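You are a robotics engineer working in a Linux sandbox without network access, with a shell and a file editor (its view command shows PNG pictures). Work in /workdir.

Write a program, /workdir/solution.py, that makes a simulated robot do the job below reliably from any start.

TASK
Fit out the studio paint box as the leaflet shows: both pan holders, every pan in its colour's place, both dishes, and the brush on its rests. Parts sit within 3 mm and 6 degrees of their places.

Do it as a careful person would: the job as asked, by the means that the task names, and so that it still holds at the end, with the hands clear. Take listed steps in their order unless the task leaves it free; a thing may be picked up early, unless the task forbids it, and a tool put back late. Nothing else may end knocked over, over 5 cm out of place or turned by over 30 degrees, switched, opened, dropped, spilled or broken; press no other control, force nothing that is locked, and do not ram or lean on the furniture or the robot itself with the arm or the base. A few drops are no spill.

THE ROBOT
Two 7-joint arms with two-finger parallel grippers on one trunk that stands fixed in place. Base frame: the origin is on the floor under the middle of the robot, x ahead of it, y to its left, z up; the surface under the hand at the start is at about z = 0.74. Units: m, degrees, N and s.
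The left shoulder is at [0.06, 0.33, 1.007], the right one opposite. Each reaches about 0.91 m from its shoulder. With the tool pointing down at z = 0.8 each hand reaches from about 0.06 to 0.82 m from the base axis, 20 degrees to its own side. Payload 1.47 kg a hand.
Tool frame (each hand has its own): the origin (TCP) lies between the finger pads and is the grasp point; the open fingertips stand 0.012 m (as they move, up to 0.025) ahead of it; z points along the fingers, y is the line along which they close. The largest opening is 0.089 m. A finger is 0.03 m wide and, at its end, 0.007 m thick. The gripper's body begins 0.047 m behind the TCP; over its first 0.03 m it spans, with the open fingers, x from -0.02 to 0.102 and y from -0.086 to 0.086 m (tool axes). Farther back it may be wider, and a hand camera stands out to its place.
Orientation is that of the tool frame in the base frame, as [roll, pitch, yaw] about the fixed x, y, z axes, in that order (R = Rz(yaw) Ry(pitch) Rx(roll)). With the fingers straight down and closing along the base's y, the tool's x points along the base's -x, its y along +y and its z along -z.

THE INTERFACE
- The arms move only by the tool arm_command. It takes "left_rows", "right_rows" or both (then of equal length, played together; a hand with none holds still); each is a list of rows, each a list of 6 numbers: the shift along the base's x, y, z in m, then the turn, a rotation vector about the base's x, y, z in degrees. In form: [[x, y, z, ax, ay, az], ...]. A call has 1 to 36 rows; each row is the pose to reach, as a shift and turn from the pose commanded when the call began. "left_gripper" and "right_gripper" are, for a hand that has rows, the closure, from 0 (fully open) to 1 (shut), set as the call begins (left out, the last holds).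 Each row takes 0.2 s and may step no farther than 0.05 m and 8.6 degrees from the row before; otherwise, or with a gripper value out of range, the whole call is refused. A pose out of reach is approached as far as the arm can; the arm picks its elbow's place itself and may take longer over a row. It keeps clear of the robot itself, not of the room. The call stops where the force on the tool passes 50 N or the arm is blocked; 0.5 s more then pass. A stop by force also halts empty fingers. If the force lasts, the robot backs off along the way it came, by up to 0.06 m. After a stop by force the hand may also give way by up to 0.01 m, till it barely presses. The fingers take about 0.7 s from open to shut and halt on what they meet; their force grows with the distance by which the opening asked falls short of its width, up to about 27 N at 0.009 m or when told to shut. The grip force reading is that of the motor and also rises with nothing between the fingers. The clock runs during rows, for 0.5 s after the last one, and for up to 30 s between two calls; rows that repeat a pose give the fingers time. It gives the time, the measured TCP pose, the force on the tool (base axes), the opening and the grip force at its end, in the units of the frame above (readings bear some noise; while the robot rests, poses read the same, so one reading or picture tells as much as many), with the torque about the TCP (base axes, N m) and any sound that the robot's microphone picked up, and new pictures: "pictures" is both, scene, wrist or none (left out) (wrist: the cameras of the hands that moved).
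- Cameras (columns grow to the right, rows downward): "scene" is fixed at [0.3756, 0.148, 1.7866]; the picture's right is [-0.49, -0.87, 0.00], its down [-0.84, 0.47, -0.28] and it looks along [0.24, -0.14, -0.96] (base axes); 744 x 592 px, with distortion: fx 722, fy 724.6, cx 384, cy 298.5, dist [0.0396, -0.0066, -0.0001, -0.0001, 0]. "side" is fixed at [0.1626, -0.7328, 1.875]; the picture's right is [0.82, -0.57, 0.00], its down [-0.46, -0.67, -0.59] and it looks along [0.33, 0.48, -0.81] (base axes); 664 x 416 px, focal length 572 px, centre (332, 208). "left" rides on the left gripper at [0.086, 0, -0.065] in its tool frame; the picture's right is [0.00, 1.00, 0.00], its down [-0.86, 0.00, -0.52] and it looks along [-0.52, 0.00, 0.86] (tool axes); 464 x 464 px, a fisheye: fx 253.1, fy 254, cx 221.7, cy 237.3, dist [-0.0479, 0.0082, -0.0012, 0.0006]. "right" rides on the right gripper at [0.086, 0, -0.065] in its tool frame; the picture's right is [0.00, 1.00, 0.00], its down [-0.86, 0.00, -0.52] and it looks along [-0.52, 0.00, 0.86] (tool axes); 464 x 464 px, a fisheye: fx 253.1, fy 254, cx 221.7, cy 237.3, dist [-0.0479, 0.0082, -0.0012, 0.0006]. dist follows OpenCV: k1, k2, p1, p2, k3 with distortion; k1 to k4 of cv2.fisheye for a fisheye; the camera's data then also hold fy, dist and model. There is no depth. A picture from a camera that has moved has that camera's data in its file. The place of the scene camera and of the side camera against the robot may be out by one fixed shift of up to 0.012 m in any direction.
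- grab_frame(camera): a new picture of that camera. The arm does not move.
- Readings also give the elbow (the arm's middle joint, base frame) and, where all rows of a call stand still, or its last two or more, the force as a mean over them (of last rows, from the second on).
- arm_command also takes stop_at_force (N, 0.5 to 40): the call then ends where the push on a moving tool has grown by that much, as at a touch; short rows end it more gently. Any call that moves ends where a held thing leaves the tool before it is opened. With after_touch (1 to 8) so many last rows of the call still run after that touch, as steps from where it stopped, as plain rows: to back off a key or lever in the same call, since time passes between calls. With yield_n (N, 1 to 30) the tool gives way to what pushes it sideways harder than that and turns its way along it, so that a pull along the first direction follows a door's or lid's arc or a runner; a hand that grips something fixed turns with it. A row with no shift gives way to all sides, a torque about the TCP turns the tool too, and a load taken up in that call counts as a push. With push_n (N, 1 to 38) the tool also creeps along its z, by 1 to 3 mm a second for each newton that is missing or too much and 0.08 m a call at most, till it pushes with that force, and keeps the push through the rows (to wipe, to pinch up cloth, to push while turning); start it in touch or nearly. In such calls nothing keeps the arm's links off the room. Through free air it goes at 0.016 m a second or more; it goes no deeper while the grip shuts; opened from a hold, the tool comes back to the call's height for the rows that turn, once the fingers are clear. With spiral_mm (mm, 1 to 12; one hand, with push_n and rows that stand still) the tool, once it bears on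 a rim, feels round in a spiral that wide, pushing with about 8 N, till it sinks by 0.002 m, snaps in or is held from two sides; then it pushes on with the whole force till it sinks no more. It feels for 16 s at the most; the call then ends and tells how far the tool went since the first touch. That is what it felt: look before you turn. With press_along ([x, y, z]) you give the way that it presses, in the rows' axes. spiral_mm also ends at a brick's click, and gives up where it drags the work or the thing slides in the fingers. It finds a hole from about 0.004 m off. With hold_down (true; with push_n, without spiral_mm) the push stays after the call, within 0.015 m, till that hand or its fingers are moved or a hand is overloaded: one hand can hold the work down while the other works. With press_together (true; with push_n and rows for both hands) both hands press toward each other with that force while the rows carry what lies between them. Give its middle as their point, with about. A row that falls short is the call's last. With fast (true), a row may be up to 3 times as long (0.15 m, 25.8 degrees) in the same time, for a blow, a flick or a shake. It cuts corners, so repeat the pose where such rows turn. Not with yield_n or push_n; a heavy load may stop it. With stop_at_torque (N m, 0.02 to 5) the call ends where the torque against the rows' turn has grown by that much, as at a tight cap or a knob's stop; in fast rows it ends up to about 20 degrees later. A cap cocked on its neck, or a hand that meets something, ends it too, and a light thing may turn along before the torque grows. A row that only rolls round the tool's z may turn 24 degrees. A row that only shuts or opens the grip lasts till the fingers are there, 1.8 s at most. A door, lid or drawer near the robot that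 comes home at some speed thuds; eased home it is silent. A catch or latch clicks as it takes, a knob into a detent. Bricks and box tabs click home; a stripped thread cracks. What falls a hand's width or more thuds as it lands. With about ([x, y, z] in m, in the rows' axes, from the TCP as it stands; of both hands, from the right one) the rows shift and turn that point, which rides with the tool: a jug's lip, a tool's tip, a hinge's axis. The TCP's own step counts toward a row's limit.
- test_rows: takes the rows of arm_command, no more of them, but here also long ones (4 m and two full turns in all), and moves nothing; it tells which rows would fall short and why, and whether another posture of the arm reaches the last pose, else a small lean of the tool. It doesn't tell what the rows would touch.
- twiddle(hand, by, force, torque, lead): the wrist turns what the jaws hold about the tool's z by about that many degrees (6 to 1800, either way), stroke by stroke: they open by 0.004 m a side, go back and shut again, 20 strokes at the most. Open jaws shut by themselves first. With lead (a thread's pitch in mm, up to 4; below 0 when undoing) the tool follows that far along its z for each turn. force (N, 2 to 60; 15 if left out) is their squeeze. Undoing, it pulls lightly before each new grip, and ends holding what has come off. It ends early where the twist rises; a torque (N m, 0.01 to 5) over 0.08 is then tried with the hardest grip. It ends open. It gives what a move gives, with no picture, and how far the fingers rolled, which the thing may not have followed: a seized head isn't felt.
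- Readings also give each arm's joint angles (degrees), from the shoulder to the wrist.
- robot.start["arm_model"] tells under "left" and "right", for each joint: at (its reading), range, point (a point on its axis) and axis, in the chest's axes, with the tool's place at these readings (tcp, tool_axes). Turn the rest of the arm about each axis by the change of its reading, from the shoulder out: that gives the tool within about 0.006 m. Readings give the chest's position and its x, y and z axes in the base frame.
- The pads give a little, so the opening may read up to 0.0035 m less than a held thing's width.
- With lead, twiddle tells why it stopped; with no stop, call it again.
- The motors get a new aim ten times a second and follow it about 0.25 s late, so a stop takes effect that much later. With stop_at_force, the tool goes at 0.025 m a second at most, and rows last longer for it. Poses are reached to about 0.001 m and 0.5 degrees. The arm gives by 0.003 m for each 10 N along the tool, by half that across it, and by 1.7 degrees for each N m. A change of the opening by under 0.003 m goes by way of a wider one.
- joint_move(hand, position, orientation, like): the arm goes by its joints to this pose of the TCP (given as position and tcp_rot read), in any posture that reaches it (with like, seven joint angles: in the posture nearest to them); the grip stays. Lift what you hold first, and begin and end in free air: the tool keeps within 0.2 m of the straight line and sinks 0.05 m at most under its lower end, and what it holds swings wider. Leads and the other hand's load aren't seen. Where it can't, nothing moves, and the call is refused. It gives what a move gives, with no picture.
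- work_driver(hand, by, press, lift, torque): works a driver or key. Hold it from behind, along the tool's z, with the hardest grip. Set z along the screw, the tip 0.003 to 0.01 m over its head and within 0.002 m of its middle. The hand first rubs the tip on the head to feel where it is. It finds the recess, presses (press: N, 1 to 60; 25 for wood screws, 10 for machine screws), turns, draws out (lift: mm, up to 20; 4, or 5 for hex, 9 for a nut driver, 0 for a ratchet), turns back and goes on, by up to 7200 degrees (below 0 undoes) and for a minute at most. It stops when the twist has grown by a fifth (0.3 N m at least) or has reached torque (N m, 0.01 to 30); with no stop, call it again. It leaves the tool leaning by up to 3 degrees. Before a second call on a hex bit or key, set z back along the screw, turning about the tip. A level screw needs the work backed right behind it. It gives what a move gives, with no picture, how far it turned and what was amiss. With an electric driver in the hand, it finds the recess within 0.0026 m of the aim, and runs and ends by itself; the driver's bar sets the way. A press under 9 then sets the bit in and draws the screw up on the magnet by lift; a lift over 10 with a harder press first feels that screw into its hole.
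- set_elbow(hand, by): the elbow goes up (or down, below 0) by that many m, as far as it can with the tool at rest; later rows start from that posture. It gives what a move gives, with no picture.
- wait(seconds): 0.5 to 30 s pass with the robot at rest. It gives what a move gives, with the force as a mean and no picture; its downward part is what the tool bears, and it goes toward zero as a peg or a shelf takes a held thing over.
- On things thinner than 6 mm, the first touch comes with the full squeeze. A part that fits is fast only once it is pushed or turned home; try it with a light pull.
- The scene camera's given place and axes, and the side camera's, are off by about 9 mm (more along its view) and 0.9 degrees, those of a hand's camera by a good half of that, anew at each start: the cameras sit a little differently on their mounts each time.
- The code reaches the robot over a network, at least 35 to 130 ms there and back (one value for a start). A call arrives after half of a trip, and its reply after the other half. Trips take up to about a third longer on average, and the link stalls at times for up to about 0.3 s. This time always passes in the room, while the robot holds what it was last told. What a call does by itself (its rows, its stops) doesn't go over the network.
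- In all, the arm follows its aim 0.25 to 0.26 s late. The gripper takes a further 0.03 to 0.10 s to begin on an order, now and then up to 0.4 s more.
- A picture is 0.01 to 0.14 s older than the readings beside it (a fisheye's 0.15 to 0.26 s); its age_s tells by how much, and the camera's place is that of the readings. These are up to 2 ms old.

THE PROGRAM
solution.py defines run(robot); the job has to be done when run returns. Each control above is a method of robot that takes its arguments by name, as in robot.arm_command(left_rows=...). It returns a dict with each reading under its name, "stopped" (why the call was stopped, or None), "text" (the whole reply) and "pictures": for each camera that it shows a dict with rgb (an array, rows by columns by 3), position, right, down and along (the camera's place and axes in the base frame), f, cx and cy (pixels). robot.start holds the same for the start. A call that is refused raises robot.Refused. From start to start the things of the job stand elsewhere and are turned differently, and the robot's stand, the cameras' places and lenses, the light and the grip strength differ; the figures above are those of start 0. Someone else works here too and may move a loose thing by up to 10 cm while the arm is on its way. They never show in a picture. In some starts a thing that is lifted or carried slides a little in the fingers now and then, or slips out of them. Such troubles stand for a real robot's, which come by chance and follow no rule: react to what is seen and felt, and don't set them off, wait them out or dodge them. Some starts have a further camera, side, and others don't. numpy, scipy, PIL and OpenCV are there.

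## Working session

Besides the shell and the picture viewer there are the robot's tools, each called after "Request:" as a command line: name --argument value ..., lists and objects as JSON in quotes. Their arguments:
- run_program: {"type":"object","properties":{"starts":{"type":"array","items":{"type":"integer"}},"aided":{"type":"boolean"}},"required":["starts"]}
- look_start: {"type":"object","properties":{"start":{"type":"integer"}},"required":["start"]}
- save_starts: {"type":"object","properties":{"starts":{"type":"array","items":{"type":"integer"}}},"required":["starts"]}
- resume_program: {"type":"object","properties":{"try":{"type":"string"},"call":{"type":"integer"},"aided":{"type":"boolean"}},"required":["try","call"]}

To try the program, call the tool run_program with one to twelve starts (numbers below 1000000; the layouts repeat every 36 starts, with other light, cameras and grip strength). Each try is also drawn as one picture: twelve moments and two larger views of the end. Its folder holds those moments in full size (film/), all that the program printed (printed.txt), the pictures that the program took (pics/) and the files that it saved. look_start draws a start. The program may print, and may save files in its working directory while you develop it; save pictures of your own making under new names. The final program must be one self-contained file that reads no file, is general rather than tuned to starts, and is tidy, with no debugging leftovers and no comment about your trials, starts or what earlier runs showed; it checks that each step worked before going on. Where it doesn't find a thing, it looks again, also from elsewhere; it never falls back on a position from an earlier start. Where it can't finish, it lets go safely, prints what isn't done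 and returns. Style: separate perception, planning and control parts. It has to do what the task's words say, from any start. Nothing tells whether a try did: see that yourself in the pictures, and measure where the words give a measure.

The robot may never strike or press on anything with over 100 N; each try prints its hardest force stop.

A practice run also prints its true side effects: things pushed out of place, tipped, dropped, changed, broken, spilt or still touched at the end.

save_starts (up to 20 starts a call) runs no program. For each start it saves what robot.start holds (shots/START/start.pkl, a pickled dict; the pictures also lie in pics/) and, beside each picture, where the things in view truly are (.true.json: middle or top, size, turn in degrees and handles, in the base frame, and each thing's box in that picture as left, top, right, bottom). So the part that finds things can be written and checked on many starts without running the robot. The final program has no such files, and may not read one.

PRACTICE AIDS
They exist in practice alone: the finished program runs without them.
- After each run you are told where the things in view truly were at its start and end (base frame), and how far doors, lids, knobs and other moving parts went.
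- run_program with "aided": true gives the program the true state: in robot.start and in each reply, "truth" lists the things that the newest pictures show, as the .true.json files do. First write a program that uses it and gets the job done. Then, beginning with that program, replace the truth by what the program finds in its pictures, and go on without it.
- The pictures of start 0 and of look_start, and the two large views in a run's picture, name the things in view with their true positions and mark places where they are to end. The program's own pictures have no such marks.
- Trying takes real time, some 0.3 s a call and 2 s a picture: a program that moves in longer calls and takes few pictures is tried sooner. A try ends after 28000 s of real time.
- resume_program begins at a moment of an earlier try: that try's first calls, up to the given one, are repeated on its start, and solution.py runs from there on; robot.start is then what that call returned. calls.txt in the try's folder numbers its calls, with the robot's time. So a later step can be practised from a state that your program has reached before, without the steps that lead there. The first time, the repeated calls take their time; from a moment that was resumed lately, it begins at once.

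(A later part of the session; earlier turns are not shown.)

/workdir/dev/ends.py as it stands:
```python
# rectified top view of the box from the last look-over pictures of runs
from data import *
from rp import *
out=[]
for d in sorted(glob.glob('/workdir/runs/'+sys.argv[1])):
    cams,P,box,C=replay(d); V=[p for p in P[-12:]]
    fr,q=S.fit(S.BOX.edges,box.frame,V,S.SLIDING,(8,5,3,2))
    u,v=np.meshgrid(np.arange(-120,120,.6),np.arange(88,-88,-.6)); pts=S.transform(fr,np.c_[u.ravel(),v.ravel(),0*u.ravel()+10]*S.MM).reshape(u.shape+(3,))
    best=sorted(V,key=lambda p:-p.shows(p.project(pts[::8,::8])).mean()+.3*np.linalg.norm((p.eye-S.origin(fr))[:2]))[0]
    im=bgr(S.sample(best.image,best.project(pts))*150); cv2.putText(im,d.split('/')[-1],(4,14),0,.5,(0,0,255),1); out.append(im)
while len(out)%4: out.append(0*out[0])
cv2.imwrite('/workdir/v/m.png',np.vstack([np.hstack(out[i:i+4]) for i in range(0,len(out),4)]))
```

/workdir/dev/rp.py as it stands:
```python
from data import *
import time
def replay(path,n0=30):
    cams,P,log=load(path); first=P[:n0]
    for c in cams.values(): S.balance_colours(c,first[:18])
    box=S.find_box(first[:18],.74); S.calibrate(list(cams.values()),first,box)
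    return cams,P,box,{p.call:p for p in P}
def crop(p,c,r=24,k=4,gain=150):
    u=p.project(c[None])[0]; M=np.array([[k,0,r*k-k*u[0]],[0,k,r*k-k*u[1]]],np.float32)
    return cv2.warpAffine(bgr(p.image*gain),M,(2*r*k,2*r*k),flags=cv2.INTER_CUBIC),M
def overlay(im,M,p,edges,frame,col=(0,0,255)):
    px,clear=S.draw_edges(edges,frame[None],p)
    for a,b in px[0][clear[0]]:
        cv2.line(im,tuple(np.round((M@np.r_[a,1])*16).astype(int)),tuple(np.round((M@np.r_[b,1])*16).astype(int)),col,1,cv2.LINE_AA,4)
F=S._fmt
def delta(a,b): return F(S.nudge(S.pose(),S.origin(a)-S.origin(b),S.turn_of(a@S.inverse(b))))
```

Request:
run_program --starts '[51,52,53,54,55,56,57,58,59,60]'

```text
start 51: the program ran to its end; ended at 913 s after 330 calls; force stops 0; side effects: none; picture: runs/023_start51/film.png
truly, at the start (base frame, m): studio paint box middle [0.507, -0.03, 0.755], turned -179.0 degrees; full pan holder middle [0.678, 0.212, 0.77], turned -90.0 degrees; yellow full pan middle [0.371, 0.273, 0.745], turned 153.0 degrees; orange full pan middle [0.745, 0.05, 0.745], turned -24.0 degrees; red full pan middle [0.391, 0.179, 0.745], turned -140.0 degrees; pink full pan middle [0.783, 0.214, 0.745], turned -131.0 degrees; purple full pan middle [0.574, 0.298, 0.754], turned -21.0 degrees; blue full pan middle [0.868, 0.24, 0.745], turned -167.0 degrees; green full pan middle [0.465, 0.168, 0.745], turned -17.0 degrees; half pan holder middle [0.74, 0.212, 0.77], turned -90.0 degrees; cream half pan middle [0.581, -0.15, 0.745], turned 81.0 degrees; gold half pan middle [0.589, -0.462, 0.745], turned -53.0 degrees; brown half pan middle [0.638, -0.222, 0.754], turned 83.0 degrees; green half pan middle [0.71, -0.426, 0.754], turned -73.0 degrees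; teal half pan middle [0.52, -0.322, 0.751], turned -51.0 degrees; blue half pan middle [0.658, 0.033, 0.745], turned -85.0 degrees
truly, at the end (base frame, m): studio paint box middle [0.506, -0.03, 0.755], turned -179.0 degrees; full pan holder middle [0.507, -0.086, 0.765], turned 1.0 degrees; yellow full pan middle [0.587, -0.085, 0.763], turned -179.0 degrees; orange full pan middle [0.56, -0.085, 0.763], turned 0.0 degrees; red full pan middle [0.534, -0.086, 0.763], turned -180.0 degrees; pink full pan middle [0.508, -0.085, 0.763], turned -179.0 degrees; purple full pan middle [0.481, -0.086, 0.763], turned 0.0 degrees; blue full pan middle [0.455, -0.086, 0.763], turned -180.0 degrees; green full pan middle [0.428, -0.086, 0.763], turned 0.0 degrees; half pan holder middle [0.507, -0.035, 0.765], turned 1.0 degrees; cream half pan middle [0.588, -0.034, 0.763], turned 1.0 degrees; gold half pan middle [0.565, -0.034, 0.763], turned 1.0 degrees; brown half pan middle [0.542, -0.035, 0.763], turned 1.0 degrees; green half pan middle [0.519, -0.035, 0.763], turned 1.0 degrees; teal half pan middle [0.496, -0.035, 0.763], turned 1.0 degrees; blue half pan middle [0.472, -0.035, 0.763], turned -180.0 degrees
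The paint box is fitted out.
calls 331 real 889s cpu 100s

start 52: the program ran to its end; ended at 1680 s after 571 calls; force stops 0; side effects: none; picture: runs/023_start52/film.png
truly, at the start (base frame, m): studio paint box middle [0.62, -0.1, 0.755], turned -90.0 degrees; full pan holder middle [0.728, 0.162, 0.77], turned -90.0 degrees; yellow full pan middle [0.677, 0.292, 0.749], turned -86.0 degrees; orange full pan middle [0.497, 0.059, 0.745], turned -178.0 degrees; red full pan middle [0.653, 0.224, 0.754], turned 15.0 degrees; pink full pan middle [0.518, 0.259, 0.745], turned -178.0 degrees; purple full pan middle [0.597, 0.029, 0.749], turned -104.0 degrees; blue full pan middle [0.78, -0.001, 0.745], turned 151.0 degrees; green full pan middle [0.664, 0.324, 0.745], turned -62.0 degrees; half pan holder middle [0.79, 0.162, 0.77], turned -90.0 degrees; cream half pan middle [0.72, -0.45, 0.754], turned -140.0 degrees; gold half pan middle [0.586, -0.266, 0.754], turned 10.0 degrees; brown half pan middle [0.565, -0.35, 0.745], turned 165.0 degrees; green half pan middle [0.682, -0.413, 0.754], turned -116.0 degrees; teal half pan middle [0.77, -0.486, 0.754], turned 49.0 degrees; blue half pan middle [0.782, -0.121, 0.745], turned -43.0 degrees
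truly, at the end (base frame, m): studio paint box middle [0.62, -0.1, 0.755], turned -90.0 degrees; full pan holder middle [0.676, -0.099, 0.765], turned -90.0 degrees; yellow full pan middle [0.676, -0.02, 0.763], turned 89.0 degrees; orange full pan middle [0.676, -0.047, 0.763], turned -90.0 degrees; red full pan middle [0.676, -0.072, 0.763], turned 90.0 degrees; pink full pan middle [0.676, -0.099, 0.763], turned -90.0 degrees; purple full pan middle [0.676, -0.125, 0.763], turned -90.0 degrees; blue full pan middle [0.676, -0.152, 0.763], turned 90.0 degrees; green full pan middle [0.676, -0.178, 0.763], turned -90.0 degrees; half pan holder middle [0.625, -0.099, 0.765], turned 90.0 degrees; cream half pan middle [0.625, -0.018, 0.763], turned -90.0 degrees; gold half pan middle [0.625, -0.041, 0.763], turned 90.0 degrees; brown half pan middle [0.625, -0.064, 0.763], turned -90.0 degrees; green half pan middle [0.625, -0.087, 0.763], turned 90.0 degrees; teal half pan middle [0.625, -0.11, 0.763], turned -90.0 degrees; blue half pan middle [0.625, -0.133, 0.763], turned -90.0 degrees
Setback: the fingers do not hold the full pan as they should.
Setback: no way was found to fill full pan 5.
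Setback: the full pan is not where it was seen.
Setback: no way was found to fill full pan 5.
Setback: the right hand stopped short (stopped in row 13 (right hand): the held thing left the tool; the commanded pose is now the measured one).
The paint box is fitted out.
calls 572 real 1545s cpu 344s

start 53: the program ran to its end; ended at 1080 s after 378 calls; force stops 0; side effects: none; picture: runs/023_start53/film.png
truly, at the start (base frame, m): studio paint box middle [0.521, 0.034, 0.755], turned 17.0 degrees; full pan holder middle [0.678, 0.312, 0.77], turned -90.0 degrees; yellow full pan middle [0.673, 0.177, 0.745], turned 79.0 degrees; orange full pan middle [0.602, 0.348, 0.754], turned -68.0 degrees; red full pan middle [0.583, 0.508, 0.745], turned -144.0 degrees; pink full pan middle [0.52, 0.421, 0.752], turned -123.0 degrees; purple full pan middle [0.7, 0.013, 0.745], turned -30.0 degrees; blue full pan middle [0.739, 0.09, 0.745], turned 91.0 degrees; green full pan middle [0.739, 0.136, 0.745], turned -2.0 degrees; half pan holder middle [0.74, 0.312, 0.77], turned -90.0 degrees; cream half pan middle [0.761, -0.267, 0.751], turned -130.0 degrees; gold half pan middle [0.742, -0.05, 0.745], turned 164.0 degrees; brown half pan middle [0.686, 0.061, 0.745], turned -176.0 degrees; green half pan middle [0.54, -0.181, 0.754], turned -66.0 degrees; teal half pan middle [0.606, -0.382, 0.745], turned -58.0 degrees; blue half pan middle [0.646, -0.325, 0.754], turned 85.0 degrees
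truly, at the end (base frame, m): studio paint box middle [0.521, 0.034, 0.755], turned 17.0 degrees; full pan holder middle [0.505, 0.088, 0.765], turned 17.0 degrees; yellow full pan middle [0.43, 0.064, 0.763], turned -163.0 degrees; orange full pan middle [0.454, 0.073, 0.763], turned 17.0 degrees; red full pan middle [0.48, 0.08, 0.763], turned -163.0 degrees; pink full pan middle [0.505, 0.088, 0.763], turned -163.0 degrees; purple full pan middle [0.531, 0.095, 0.763], turned 17.0 degrees; blue full pan middle [0.556, 0.103, 0.763], turned 16.0 degrees; green full pan middle [0.581, 0.111, 0.763], turned 16.0 degrees; half pan holder middle [0.52, 0.039, 0.765], turned 17.0 degrees; cream half pan middle [0.443, 0.015, 0.763], turned 17.0 degrees; gold half pan middle [0.465, 0.022, 0.763], turned -163.0 degrees; brown half pan middle [0.487, 0.028, 0.763], turned -163.0 degrees; green half pan middle [0.509, 0.035, 0.763], turned 17.0 degrees; teal half pan middle [0.531, 0.042, 0.763], turned 17.0 degrees; blue half pan middle [0.553, 0.048, 0.763], turned -163.0 degrees
The paint box is fitted out.
calls 379 real 1027s cpu 111s

start 54: the program ran to its end; ended at 803 s after 299 calls; force stops 0; side effects: none; picture: runs/023_start54/film.png
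truly, at the start (base frame, m): studio paint box middle [0.496, -0.01, 0.755], turned 12.0 degrees; full pan holder middle [0.728, 0.262, 0.77], turned -90.0 degrees; yellow full pan middle [0.765, 0.09, 0.745], turned -13.0 degrees; orange full pan middle [0.678, 0.035, 0.745], turned -37.0 degrees; red full pan middle [0.685, 0.36, 0.754], turned -113.0 degrees; pink full pan middle [0.457, 0.244, 0.745], turned -127.0 degrees; purple full pan middle [0.634, 0.468, 0.745], turned 149.0 degrees; blue full pan middle [0.688, 0.129, 0.745], turned -129.0 degrees; green full pan middle [0.532, 0.193, 0.745], turned -148.0 degrees; half pan holder middle [0.79, 0.262, 0.77], turned -90.0 degrees; cream half pan middle [0.718, -0.328, 0.754], turned -40.0 degrees; gold half pan middle [0.633, -0.169, 0.754], turned -27.0 degrees; brown half pan middle [0.72, 0.032, 0.745], turned -172.0 degrees; green half pan middle [0.516, -0.152, 0.745], turned 54.0 degrees; teal half pan middle [0.681, -0.057, 0.745], turned 20.0 degrees; blue half pan middle [0.766, 0.018, 0.745], turned 49.0 degrees
truly, at the end (base frame, m): studio paint box middle [0.496, -0.011, 0.755], turned 12.0 degrees; full pan holder middle [0.485, 0.044, 0.765], turned 12.0 degrees; yellow full pan middle [0.408, 0.027, 0.763], turned 12.0 degrees; orange full pan middle [0.434, 0.033, 0.763], turned 12.0 degrees; red full pan middle [0.459, 0.038, 0.763], turned -168.0 degrees; pink full pan middle [0.485, 0.044, 0.763], turned -168.0 degrees; purple full pan middle [0.511, 0.049, 0.763], turned -168.0 degrees; blue full pan middle [0.537, 0.054, 0.763], turned -168.0 degrees; green full pan middle [0.563, 0.06, 0.763], turned -168.0 degrees; half pan holder middle [0.495, -0.006, 0.765], turned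 -168.0 degrees; cream half pan middle [0.416, -0.023, 0.763], turned 12.0 degrees; gold half pan middle [0.439, -0.018, 0.763], turned 12.0 degrees; brown half pan middle [0.461, -0.013, 0.763], turned -168.0 degrees; green half pan middle [0.484, -0.009, 0.763], turned 12.0 degrees; teal half pan middle [0.507, -0.004, 0.763], turned 11.0 degrees; blue half pan middle [0.529, 0.0, 0.763], turned 12.0 degrees
The paint box is fitted out.
calls 300 real 863s cpu 97s

start 55: the program ran to its end; ended at 927 s after 330 calls; force stops 0; side effects: none; picture: runs/023_start55/film.png
truly, at the start (base frame, m): studio paint box middle [0.554, 0.105, 0.755], turned -91.0 degrees; full pan holder middle [0.678, 0.362, 0.77], turned -90.0 degrees; yellow full pan middle [0.801, 0.431, 0.745], turned -115.0 degrees; orange full pan middle [0.442, 0.559, 0.745], turned -57.0 degrees; red full pan middle [0.458, 0.314, 0.745], turned -95.0 degrees; pink full pan middle [0.645, 0.322, 0.754], turned 88.0 degrees; purple full pan middle [0.741, 0.477, 0.754], turned -61.0 degrees; blue full pan middle [0.492, 0.262, 0.745], turned 1.0 degrees; green full pan middle [0.738, 0.199, 0.745], turned -146.0 degrees; half pan holder middle [0.74, 0.362, 0.77], turned -90.0 degrees; cream half pan middle [0.669, -0.145, 0.754], turned 121.0 degrees; gold half pan middle [0.745, -0.069, 0.754], turned -130.0 degrees; brown half pan middle [0.772, -0.233, 0.745], turned -18.0 degrees; green half pan middle [0.391, -0.124, 0.745], turned 136.0 degrees; teal half pan middle [0.6, -0.208, 0.754], turned 98.0 degrees; blue half pan middle [0.698, -0.064, 0.754], turned -116.0 degrees
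truly, at the end (base frame, m): studio paint box middle [0.554, 0.105, 0.755], turned -91.0 degrees; full pan holder middle [0.61, 0.104, 0.765], turned -91.0 degrees; yellow full pan middle [0.611, 0.184, 0.763], turned 89.0 degrees; orange full pan middle [0.611, 0.157, 0.763], turned 89.0 degrees; red full pan middle [0.611, 0.131, 0.763], turned -91.0 degrees; pink full pan middle [0.611, 0.104, 0.763], turned -91.0 degrees; purple full pan middle [0.61, 0.078, 0.763], turned 89.0 degrees; blue full pan middle [0.609, 0.051, 0.763], turned -91.0 degrees; green full pan middle [0.61, 0.025, 0.763], turned 89.0 degrees; half pan holder middle [0.558, 0.105, 0.765], turned -91.0 degrees; cream half pan middle [0.559, 0.186, 0.763], turned -91.0 degrees; gold half pan middle [0.559, 0.162, 0.763], turned -91.0 degrees; brown half pan middle [0.559, 0.139, 0.763], turned 89.0 degrees; green half pan middle [0.558, 0.116, 0.763], turned -91.0 degrees; teal half pan middle [0.558, 0.093, 0.763], turned -91.0 degrees; blue half pan middle [0.558, 0.07, 0.763], turned -91.0 degrees
Setback: the fingers do not hold the half pan as they should.
The paint box is fitted out.
calls 331 real 876s cpu 97s

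start 56: the program ran to its end; ended at 952 s after 336 calls; force stops 0; side effects: none; picture: runs/023_start56/film.png
truly, at the start (base frame, m): studio paint box middle [0.57, 0.1, 0.755], turned -90.0 degrees; full pan holder middle [0.678, 0.362, 0.77], turned -90.0 degrees; yellow full pan middle [0.442, 0.061, 0.745], turned 121.0 degrees; orange full pan middle [0.369, 0.463, 0.745], turned 143.0 degrees; red full pan middle [0.711, 0.171, 0.745], turned 176.0 degrees; pink full pan middle [0.499, 0.522, 0.745], turned 118.0 degrees; purple full pan middle [0.526, 0.286, 0.754], turned 44.0 degrees; blue full pan middle [0.628, 0.352, 0.754], turned -22.0 degrees; green full pan middle [0.716, 0.243, 0.752], turned -1.0 degrees; half pan holder middle [0.74, 0.362, 0.77], turned -90.0 degrees; cream half pan middle [0.855, -0.207, 0.745], turned -103.0 degrees; gold half pan middle [0.69, 0.037, 0.745], turned -32.0 degrees; brown half pan middle [0.534, -0.08, 0.754], turned -65.0 degrees; green half pan middle [0.673, -0.136, 0.754], turned -171.0 degrees; teal half pan middle [0.582, -0.147, 0.754], turned 58.0 degrees; blue half pan middle [0.748, 0.04, 0.745], turned 24.0 degrees
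truly, at the end (base frame, m): studio paint box middle [0.57, 0.1, 0.755], turned -90.0 degrees; full pan holder middle [0.626, 0.1, 0.765], turned -90.0 degrees; yellow full pan middle [0.626, 0.179, 0.763], turned -89.0 degrees; orange full pan middle [0.625, 0.152, 0.763], turned 90.0 degrees; red full pan middle [0.626, 0.126, 0.763], turned -90.0 degrees; pink full pan middle [0.625, 0.099, 0.763], turned 89.0 degrees; purple full pan middle [0.626, 0.073, 0.763], turned -90.0 degrees; blue full pan middle [0.626, 0.046, 0.763], turned -91.0 degrees; green full pan middle [0.626, 0.021, 0.763], turned -90.0 degrees; half pan holder middle [0.575, 0.099, 0.765], turned -90.0 degrees; cream half pan middle [0.575, 0.181, 0.763], turned 90.0 degrees; gold half pan middle [0.576, 0.157, 0.763], turned 90.0 degrees; brown half pan middle [0.575, 0.134, 0.763], turned 90.0 degrees; green half pan middle [0.576, 0.111, 0.763], turned -90.0 degrees; teal half pan middle [0.576, 0.088, 0.763], turned 90.0 degrees; blue half pan middle [0.576, 0.065, 0.763], turned -90.0 degrees
The paint box is fitted out.
calls 337 real 923s cpu 97s

start 57: the program ran to its end; ended at 1316 s after 450 calls; force stops 0; side effects: none; picture: runs/023_start57/film.png
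truly, at the start (base frame, m): studio paint box middle [0.57, 0.0, 0.755], turned -90.0 degrees; full pan holder middle [0.678, 0.262, 0.77], turned -90.0 degrees; yellow full pan middle [0.461, 0.345, 0.745], turned 66.0 degrees; orange full pan middle [0.859, 0.246, 0.745], turned 88.0 degrees; red full pan middle [0.471, 0.246, 0.745], turned 71.0 degrees; pink full pan middle [0.583, 0.363, 0.754], turned -36.0 degrees; purple full pan middle [0.811, 0.27, 0.745], turned 149.0 degrees; blue full pan middle [0.706, 0.139, 0.751], turned 161.0 degrees; green full pan middle [0.641, 0.392, 0.749], turned -90.0 degrees; half pan holder middle [0.74, 0.262, 0.77], turned -90.0 degrees; cream half pan middle [0.588, -0.405, 0.745], turned -84.0 degrees; gold half pan middle [0.476, -0.379, 0.745], turned 143.0 degrees; brown half pan middle [0.71, 0.052, 0.745], turned 57.0 degrees; green half pan middle [0.345, -0.284, 0.745], turned 121.0 degrees; teal half pan middle [0.732, -0.124, 0.745], turned 143.0 degrees; blue half pan middle [0.649, -0.201, 0.754], turned -149.0 degrees
truly, at the end (base frame, m): studio paint box middle [0.57, 0.001, 0.755], turned -90.0 degrees; full pan holder middle [0.625, 0.0, 0.765], turned -90.0 degrees; yellow full pan middle [0.625, 0.08, 0.763], turned 90.0 degrees; orange full pan middle [0.625, 0.053, 0.763], turned 90.0 degrees; red full pan middle [0.625, 0.027, 0.763], turned 90.0 degrees; pink full pan middle [0.625, 0.0, 0.763], turned -90.0 degrees; purple full pan middle [0.625, -0.026, 0.763], turned 90.0 degrees; blue full pan middle [0.625, -0.052, 0.763], turned 90.0 degrees; green full pan middle [0.625, -0.079, 0.763], turned 90.0 degrees; half pan holder middle [0.575, 0.001, 0.765], turned -90.0 degrees;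 cream half pan middle [0.574, 0.082, 0.763], turned 90.0 degrees; gold half pan middle [0.575, 0.059, 0.763], turned -90.0 degrees; brown half pan middle [0.574, 0.036, 0.763], turned 90.0 degrees; green half pan middle [0.575, 0.013, 0.763], turned -90.0 degrees; teal half pan middle [0.574, -0.011, 0.763], turned -90.0 degrees; blue half pan middle [0.575, -0.034, 0.763], turned -90.0 degrees
Setback: the left hand stopped short (stopped in row 8 (left hand): the held thing left the tool; the commanded pose is now the measured one).
Setback: the fingers do not hold the full pan as they should.
Setback: the left arm has no free route.
Setback: the left hand stopped short (stopped in row 3 (left hand): the held thing left the tool; the commanded pose is now the measured one).
Setback: the full pan is not where it was seen.
The paint box is fitted out.
calls 451 real 1260s cpu 230s

start 58: the program ran to its end; ended at 872 s after 307 calls; force stops 0; side effects: none; picture: runs/023_start58/film.png
truly, at the start (base frame, m): studio paint box middle [0.482, 0.016, 0.755], turned -4.0 degrees; full pan holder middle [0.678, 0.262, 0.77], turned -90.0 degrees; yellow full pan middle [0.699, 0.132, 0.749], turned 93.0 degrees; orange full pan middle [0.641, 0.373, 0.754], turned -104.0 degrees; red full pan middle [0.642, 0.032, 0.745], turned 90.0 degrees; pink full pan middle [0.725, 0.07, 0.745], turned 116.0 degrees; purple full pan middle [0.561, 0.227, 0.754], turned -11.0 degrees; blue full pan middle [0.48, 0.244, 0.745], turned 38.0 degrees; green full pan middle [0.824, 0.318, 0.745], turned 9.0 degrees; half pan holder middle [0.74, 0.262, 0.77], turned -90.0 degrees; cream half pan middle [0.673, -0.081, 0.745], turned 124.0 degrees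; gold half pan middle [0.765, -0.235, 0.749], turned 78.0 degrees; brown half pan middle [0.415, -0.402, 0.745], turned 29.0 degrees; green half pan middle [0.572, -0.237, 0.754], turned -71.0 degrees; teal half pan middle [0.638, -0.156, 0.754], turned -92.0 degrees; blue half pan middle [0.64, -0.214, 0.754], turned -93.0 degrees
truly, at the end (base frame, m): studio paint box middle [0.482, 0.016, 0.755], turned -4.0 degrees; full pan holder middle [0.486, 0.072, 0.765], turned -4.0 degrees; yellow full pan middle [0.407, 0.078, 0.763], turned -4.0 degrees; orange full pan middle [0.434, 0.075, 0.763], turned 176.0 degrees; red full pan middle [0.46, 0.074, 0.763], turned 175.0 degrees; pink full pan middle [0.487, 0.071, 0.763], turned 176.0 degrees; purple full pan middle [0.513, 0.069, 0.763], turned -4.0 degrees; blue full pan middle [0.539, 0.067, 0.763], turned -4.0 degrees; green full pan middle [0.565, 0.066, 0.763], turned -4.0 degrees; half pan holder middle [0.482, 0.021, 0.765], turned -4.0 degrees; cream half pan middle [0.402, 0.027, 0.763], turned 175.0 degrees; gold half pan middle [0.425, 0.025, 0.763], turned 176.0 degrees; brown half pan middle [0.448, 0.024, 0.763], turned -5.0 degrees; green half pan middle [0.471, 0.022, 0.763], turned -5.0 degrees; teal half pan middle [0.494, 0.02, 0.763], turned 175.0 degrees; blue half pan middle [0.517, 0.018, 0.763], turned -4.0 degrees
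The paint box is fitted out.
calls 308 real 883s cpu 103s

start 59: the program ran to its end; ended at 862 s after 314 calls; force stops 0; side effects: none; picture: runs/023_start59/film.png
truly, at the start (base frame, m): studio paint box middle [0.435, -0.063, 0.755], turned -173.0 degrees; full pan holder middle [0.681, 0.176, 0.77], turned -87.0 degrees; yellow full pan middle [0.728, 0.023, 0.745], turned 173.0 degrees; orange full pan middle [0.534, 0.222, 0.754], turned -45.0 degrees; red full pan middle [0.701, -0.208, 0.745], turned -47.0 degrees; pink full pan middle [0.43, 0.109, 0.745], turned 49.0 degrees; purple full pan middle [0.64, 0.115, 0.754], turned 28.0 degrees; blue full pan middle [0.694, 0.311, 0.745], turned -70.0 degrees; green full pan middle [0.416, 0.278, 0.745], turned -83.0 degrees; half pan holder middle [0.743, 0.179, 0.77], turned -87.0 degrees; cream half pan middle [0.377, -0.306, 0.745], turned 76.0 degrees; gold half pan middle [0.744, -0.138, 0.745], turned -96.0 degrees; brown half pan middle [0.416, -0.273, 0.745], turned 131.0 degrees; green half pan middle [0.505, -0.492, 0.745], turned -34.0 degrees; teal half pan middle [0.682, -0.346, 0.754], turned -75.0 degrees; blue half pan middle [0.667, -0.072, 0.745], turned -82.0 degrees
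truly, at the end (base frame, m): studio paint box middle [0.436, -0.063, 0.755], turned -173.0 degrees; full pan holder middle [0.443, -0.118, 0.765], turned 7.0 degrees; yellow full pan middle [0.522, -0.109, 0.763], turned -173.0 degrees; orange full pan middle [0.496, -0.112, 0.763], turned 7.0 degrees; red full pan middle [0.47, -0.115, 0.763], turned 7.0 degrees; pink full pan middle [0.444, -0.118, 0.763], turned 7.0 degrees; purple full pan middle [0.417, -0.122, 0.763], turned 7.0 degrees; blue full pan middle [0.391, -0.125, 0.763], turned 7.0 degrees; green full pan middle [0.365, -0.129, 0.763], turned -173.0 degrees; half pan holder middle [0.437, -0.068, 0.765], turned -173.0 degrees; cream half pan middle [0.517, -0.058, 0.763], turned -173.0 degrees; gold half pan middle [0.494, -0.06, 0.763], turned -173.0 degrees; brown half pan middle [0.472, -0.063, 0.763], turned -173.0 degrees; green half pan middle [0.449, -0.066, 0.763], turned -173.0 degrees; teal half pan middle [0.426, -0.069, 0.763], turned 8.0 degrees; blue half pan middle [0.403, -0.072, 0.763], turned 7.0 degrees
Setback: the dish is not where it was seen.
The paint box is fitted out.
calls 315 real 788s cpu 88s

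start 60: the program ran to its end; ended at 995 s after 349 calls; force stops 0; side effects: none; picture: runs/023_start60/film.png
truly, at the start (base frame, m): studio paint box middle [0.449, -0.081, 0.755], turned -174.0 degrees; full pan holder middle [0.678, 0.162, 0.77], turned -90.0 degrees; yellow full pan middle [0.645, 0.332, 0.745], turned 62.0 degrees; orange full pan middle [0.504, 0.264, 0.745], turned 140.0 degrees; red full pan middle [0.77, 0.208, 0.745], turned -23.0 degrees; pink full pan middle [0.616, 0.043, 0.752], turned 166.0 degrees; purple full pan middle [0.631, -0.105, 0.745], turned -174.0 degrees; blue full pan middle [0.476, 0.19, 0.745], turned 104.0 degrees; green full pan middle [0.587, 0.342, 0.745], turned 106.0 degrees; half pan holder middle [0.74, 0.162, 0.77], turned -90.0 degrees; cream half pan middle [0.697, -0.21, 0.745], turned 179.0 degrees; gold half pan middle [0.62, -0.34, 0.754], turned 73.0 degrees; brown half pan middle [0.728, -0.137, 0.745], turned 89.0 degrees; green half pan middle [0.513, -0.288, 0.748], turned 175.0 degrees; teal half pan middle [0.632, -0.384, 0.754], turned -14.0 degrees; blue half pan middle [0.741, -0.232, 0.745], turned 111.0 degrees
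truly, at the end (base frame, m): studio paint box middle [0.446, -0.082, 0.755], turned -174.0 degrees; full pan holder middle [0.452, -0.137, 0.765], turned 6.0 degrees; yellow full pan middle [0.53, -0.128, 0.763], turned 6.0 degrees; orange full pan middle [0.504, -0.131, 0.763], turned -174.0 degrees; red full pan middle [0.478, -0.134, 0.763], turned -174.0 degrees; pink full pan middle [0.452, -0.137, 0.763], turned 6.0 degrees; purple full pan middle [0.426, -0.14, 0.763], turned -174.0 degrees; blue full pan middle [0.399, -0.143, 0.763], turned -173.0 degrees; green full pan middle [0.373, -0.146, 0.763], turned -174.0 degrees; half pan holder middle [0.447, -0.087, 0.765], turned 6.0 degrees; cream half pan middle [0.528, -0.078, 0.763], turned -174.0 degrees; gold half pan middle [0.505, -0.081, 0.763], turned -173.0 degrees; brown half pan middle [0.482, -0.083, 0.763], turned 6.0 degrees; green half pan middle [0.459, -0.085, 0.763], turned 6.0 degrees; teal half pan middle [0.436, -0.088, 0.763], turned 6.0 degrees; blue half pan middle [0.413, -0.09, 0.763], turned -174.0 degrees
Setback: the left hand stopped short (stopped in row 15 (left hand): the held thing left the tool; the commanded pose is now the measured one).
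The paint box is fitted out.
calls 350 real 985s cpu 129s
```

```bash
cd /workdir; (python dev/snap.py 023_start52 v/src_023 > /tmp/s1.txt 2>&1 &); (python dev/snap.py 023_start57 v/src_023 > /tmp/s2.txt 2>&1 &); f(){ grep '^[0-9]' runs/$1/log.txt | awk -v a=$2 -v b=$3 '$1>=a && $1<=b' | grep -v '^[0-9]* \(tint\|paint\|scene\|proud\|box\|confirm .* True\|insert\|track .*holder\)' | sed 's/half pan/hp/g; s/full pan/fp/g'| cut -c1-160; }; f 023_start52 0 999 | grep -B4 -A1 Setback | head -50; echo; f 023_start57 0 999 | grep -B4 -A1 Setback | head -50; cd dev; python ends.py '023_*' 2>&1 | tail -3
```

```text
124 again <fp 399.8,0.3,749.5 y-90 l30 q0.82> <fp 399.7,1.5,744.3 y91 l0 q0.84>
124 carry right <fp 399.7,1.5,744.3 y91 l0 q0.84> -> fp 1 w30/44 lean0 cost0.10 tip[ 0. -0.  0.]
126 track fp [0.2 -0.6 0.0|0.0 0.0 -0.9] 0.91
128 held [-0.3 -0.0 -0.2|-0.0 0.1 -0.0] 0.00
128 PRINT Setback: the fingers do not hold the fp as they should.
150 carry right <fp 382.9,66.2,744.3 y88 l0 q0.84> -> fp 1 w30/44 lean0 cost0.17 tip[ 0. -0.  0.]
--
244 carry right <fp 431.4,-0.1,744.3 y91 l0 q0.88> -> fp 7 w30/44 lean0 cost0.11 tip[ 3. -0.  0.]
246 track fp [-0.3 -0.9 0.0|0.0 0.0 -0.7] 0.94
248 held [-0.1 -0.0 -0.7|-0.0 0.1 -0.0] 29.80
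256 again <hp 631.7,-130.9,770.8 y90 l90 q0.16> <hp 630.0,-133.9,772.7 y100 l69 q0.12>
256 PRINT Setback: no way was found to fill fp 5.
307 again <fp 597.0,29.5,748.8 y76 l90 q0.87> <fp 597.1,29.1,748.8 y-104 l90 q0.72>
307 carry left <fp 597.1,29.1,748.8 y-104 l90 q0.72> -> aside[430.0 0.0 751.4|23.5 -23.5 87.8] w30/47 lean32 cost5.22 tip[12.  0.  3.]
308 track fp [0.2 -0.9 0.0|0.0 -0.0 -14.0] 0.13
308 PRINT Setback: the fp is not where it was seen.
332 again <fp 623.8,-68.0,766.8 y-106 l90 q0.17> <fp 626.1,-73.9,763.0 y-1 l13 q0.14>
332 PRINT Setback: no way was found to fill fp 5.
382 again <fp 597.0,29.3,748.8 y-104 l90 q0.91> <fp 597.1,28.7,749.7 y78 l90 q0.68>
--
408 held [-0.4 -0.0 -0.3|-0.0 -0.2 0.0] 19.00
413 carry right <hp 586.4,-266.3,753.3 y10 l0 q0.91> -> hp 2 w19/33 lean0 cost0.11 tip[ 3. -0.  0.]
414 track hp [-1.2 -0.0 0.0|0.0 0.0 0.5] 0.78
416 held [0.7 -0.0 -0.1|-0.0 -0.1 -0.0] 19.30
417 PRINT Setback: the right hand stopped short (stopped in row 13 (right hand): the held thing left the tool; the commanded pose is now the measured one).
442 again <hp 606.1,-149.7,765.7 y41 l20 q0.64> <hp 606.3,-149.0,766.2 y40 l17 q0.92>

38 again <fp holder 678.0,262.1,762.4 y90 l0 q0.73> <fp holder 677.9,262.1,762.2 y90 l0 q0.80>
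38 carry left <fp holder 677.9,262.1,762.2 y90 l0 q0.80> -> fp holder w38/52 lean0 cost0.16 tip[0. 0. 0.]
41 held [0.5 -0.0 0.8|-0.0 -0.0 -0.0] 38.00
42 PRINT Setback: the left hand stopped short (stopped in row 8 (left hand): the held thing left the tool; the commanded pose is now the measured one).
68 again <fp holder 640.9,78.9,760.9 y90 l0 q0.74> <fp holder 640.9,78.5,761.0 y90 l0 q0.76>
--
87 track box [0.0 0.8 0.0|0.0 0.0 0.1] 0.87
113 carry left <fp 461.3,345.3,743.9 y66 l0 q0.92> -> fp 1 w30/44 lean0 cost0.10 tip[ 0. -0.  0.]
115 track fp [-0.1 -0.7 0.0|0.0 0.0 -0.5] 0.96
117 held [-0.2 0.0 -0.2|-0.0 0.1 -0.0] 30.20
118 PRINT Setback: the fingers do not hold the fp as they should.
143 again <fp 623.2,72.7,765.9 y41 l0 q0.73> <fp 623.3,72.4,766.5 y42 l0 q0.83>
143 carry left <fp 623.3,72.4,766.5 y42 l0 q0.83> -> fp 1 w30/44 lean0 cost0.14 tip[ 6. -0.  0.]
145 track fp [-0.0 0.0 0.0|0.0 0.0 -0.3] 0.85
147 held [-0.3 0.0 0.2|0.0 -0.1 -0.0] 30.10
152 carry left <fp 859.3,245.8,743.9 y90 l0 q0.88> -> aside[400.0 0.0 749.1|23.5 -23.5 87.6] w30/49 lean48 cost7.22 tip[-12.   0.  -3.]
152 PRINT Setback: the left arm has no free route.
173 carry left <fp 859.6,246.7,743.9 y88 l0 q0.87> -> aside[400.0 0.0 748.8|11.8 -11.8 -89.4] w19/39 lean30 cost6.75 tip[-0.   0.   4.5]
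175 track fp [1.4 -1.4 0.0|0.0 0.0 0.2] 0.80
177 held [1.3 -0.0 2.4|-0.0 0.2 -0.0] 19.70
178 PRINT Setback: the left hand stopped short (stopped in row 3 (left hand): the held thing left the tool; the commanded pose is now the measured one).
200 carry left <fp 878.6,251.3,743.9 y55 l0 q0.93> -> aside[370.0 0.0 748.8|11.8 11.8 89.5] w19/25 lean42 cost4.34 tip[-3. -0.  6.]
--
252 held [0.8 0.0 -1.1|0.0 0.1 -0.0] 29.90
260 again <fp 705.5,139.1,750.7 y164 l30 q0.80> <fp 705.3,138.8,750.1 y161 l23 q0.84>
260 carry left <fp 705.3,138.8,750.1 y161 l23 q0.84> -> aside[400.0 0.0 745.1|0.0 0.0 90.0] w30/44 lean21 cost0.58 tip[0.  0.  1.5]
261 track fp [-1.2 -1.1 0.0|-0.0 -0.0 -15.2] -0.17
261 PRINT Setback: the fp is not where it was seen.
282 carry left <fp 745.1,86.9,743.9 y173 l0 q1.05> -> fp 6 w30/44 lean18 cost1.18 tip[-9.   0.   1.5]
```

View /workdir/v/m.png

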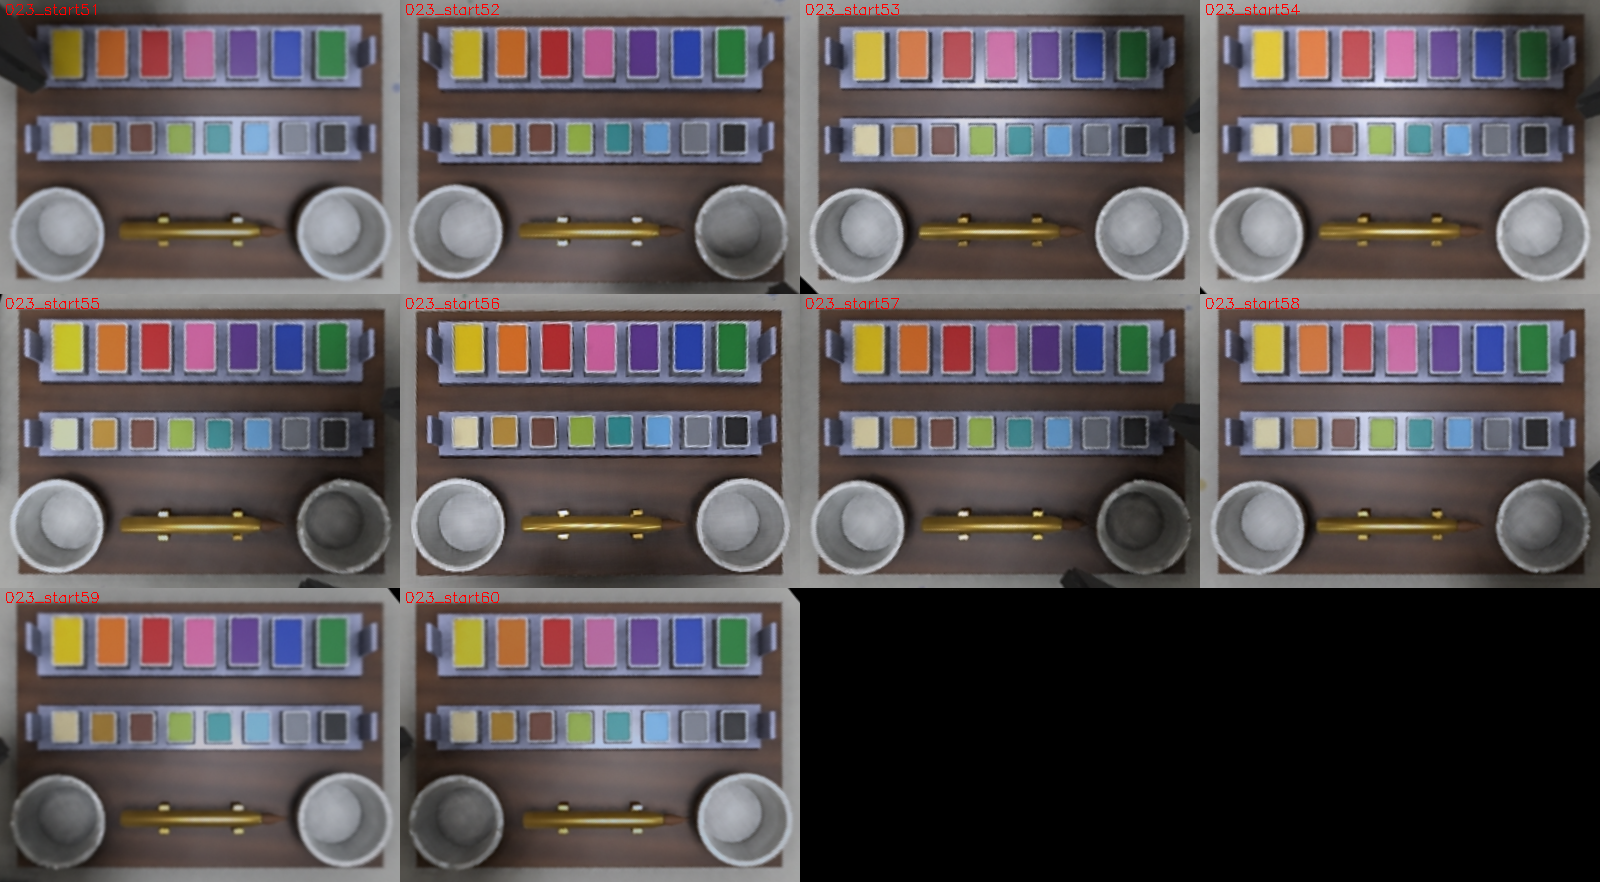

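```bash
cd /workdir && ls && cat /tmp/s1.txt /tmp/s2.txt | cut -c1-200 | tail -20; ls runs | tail -12; wc -l src/*.py
```

```text
data
dev
pics
runs
shots
solution.py
src
start0
v
022_start49
022_start50
023_start51
023_start52
023_start53
023_start54
023_start55
023_start56
023_start57
023_start58
023_start59
023_start60
   210 src/00_head.py
    34 src/10_hand.py
   242 src/12_shapes.py
    89 src/20_camera.py
   223 src/22_fit.py
   212 src/24_find.py
   160 src/26_pans.py
   304 src/28_scene.py
    92 src/30_reach.py
    85 src/32_grips.py
   197 src/34_plan.py
   115 src/40_control.py
   379 src/50_job.py
  2342 total
```

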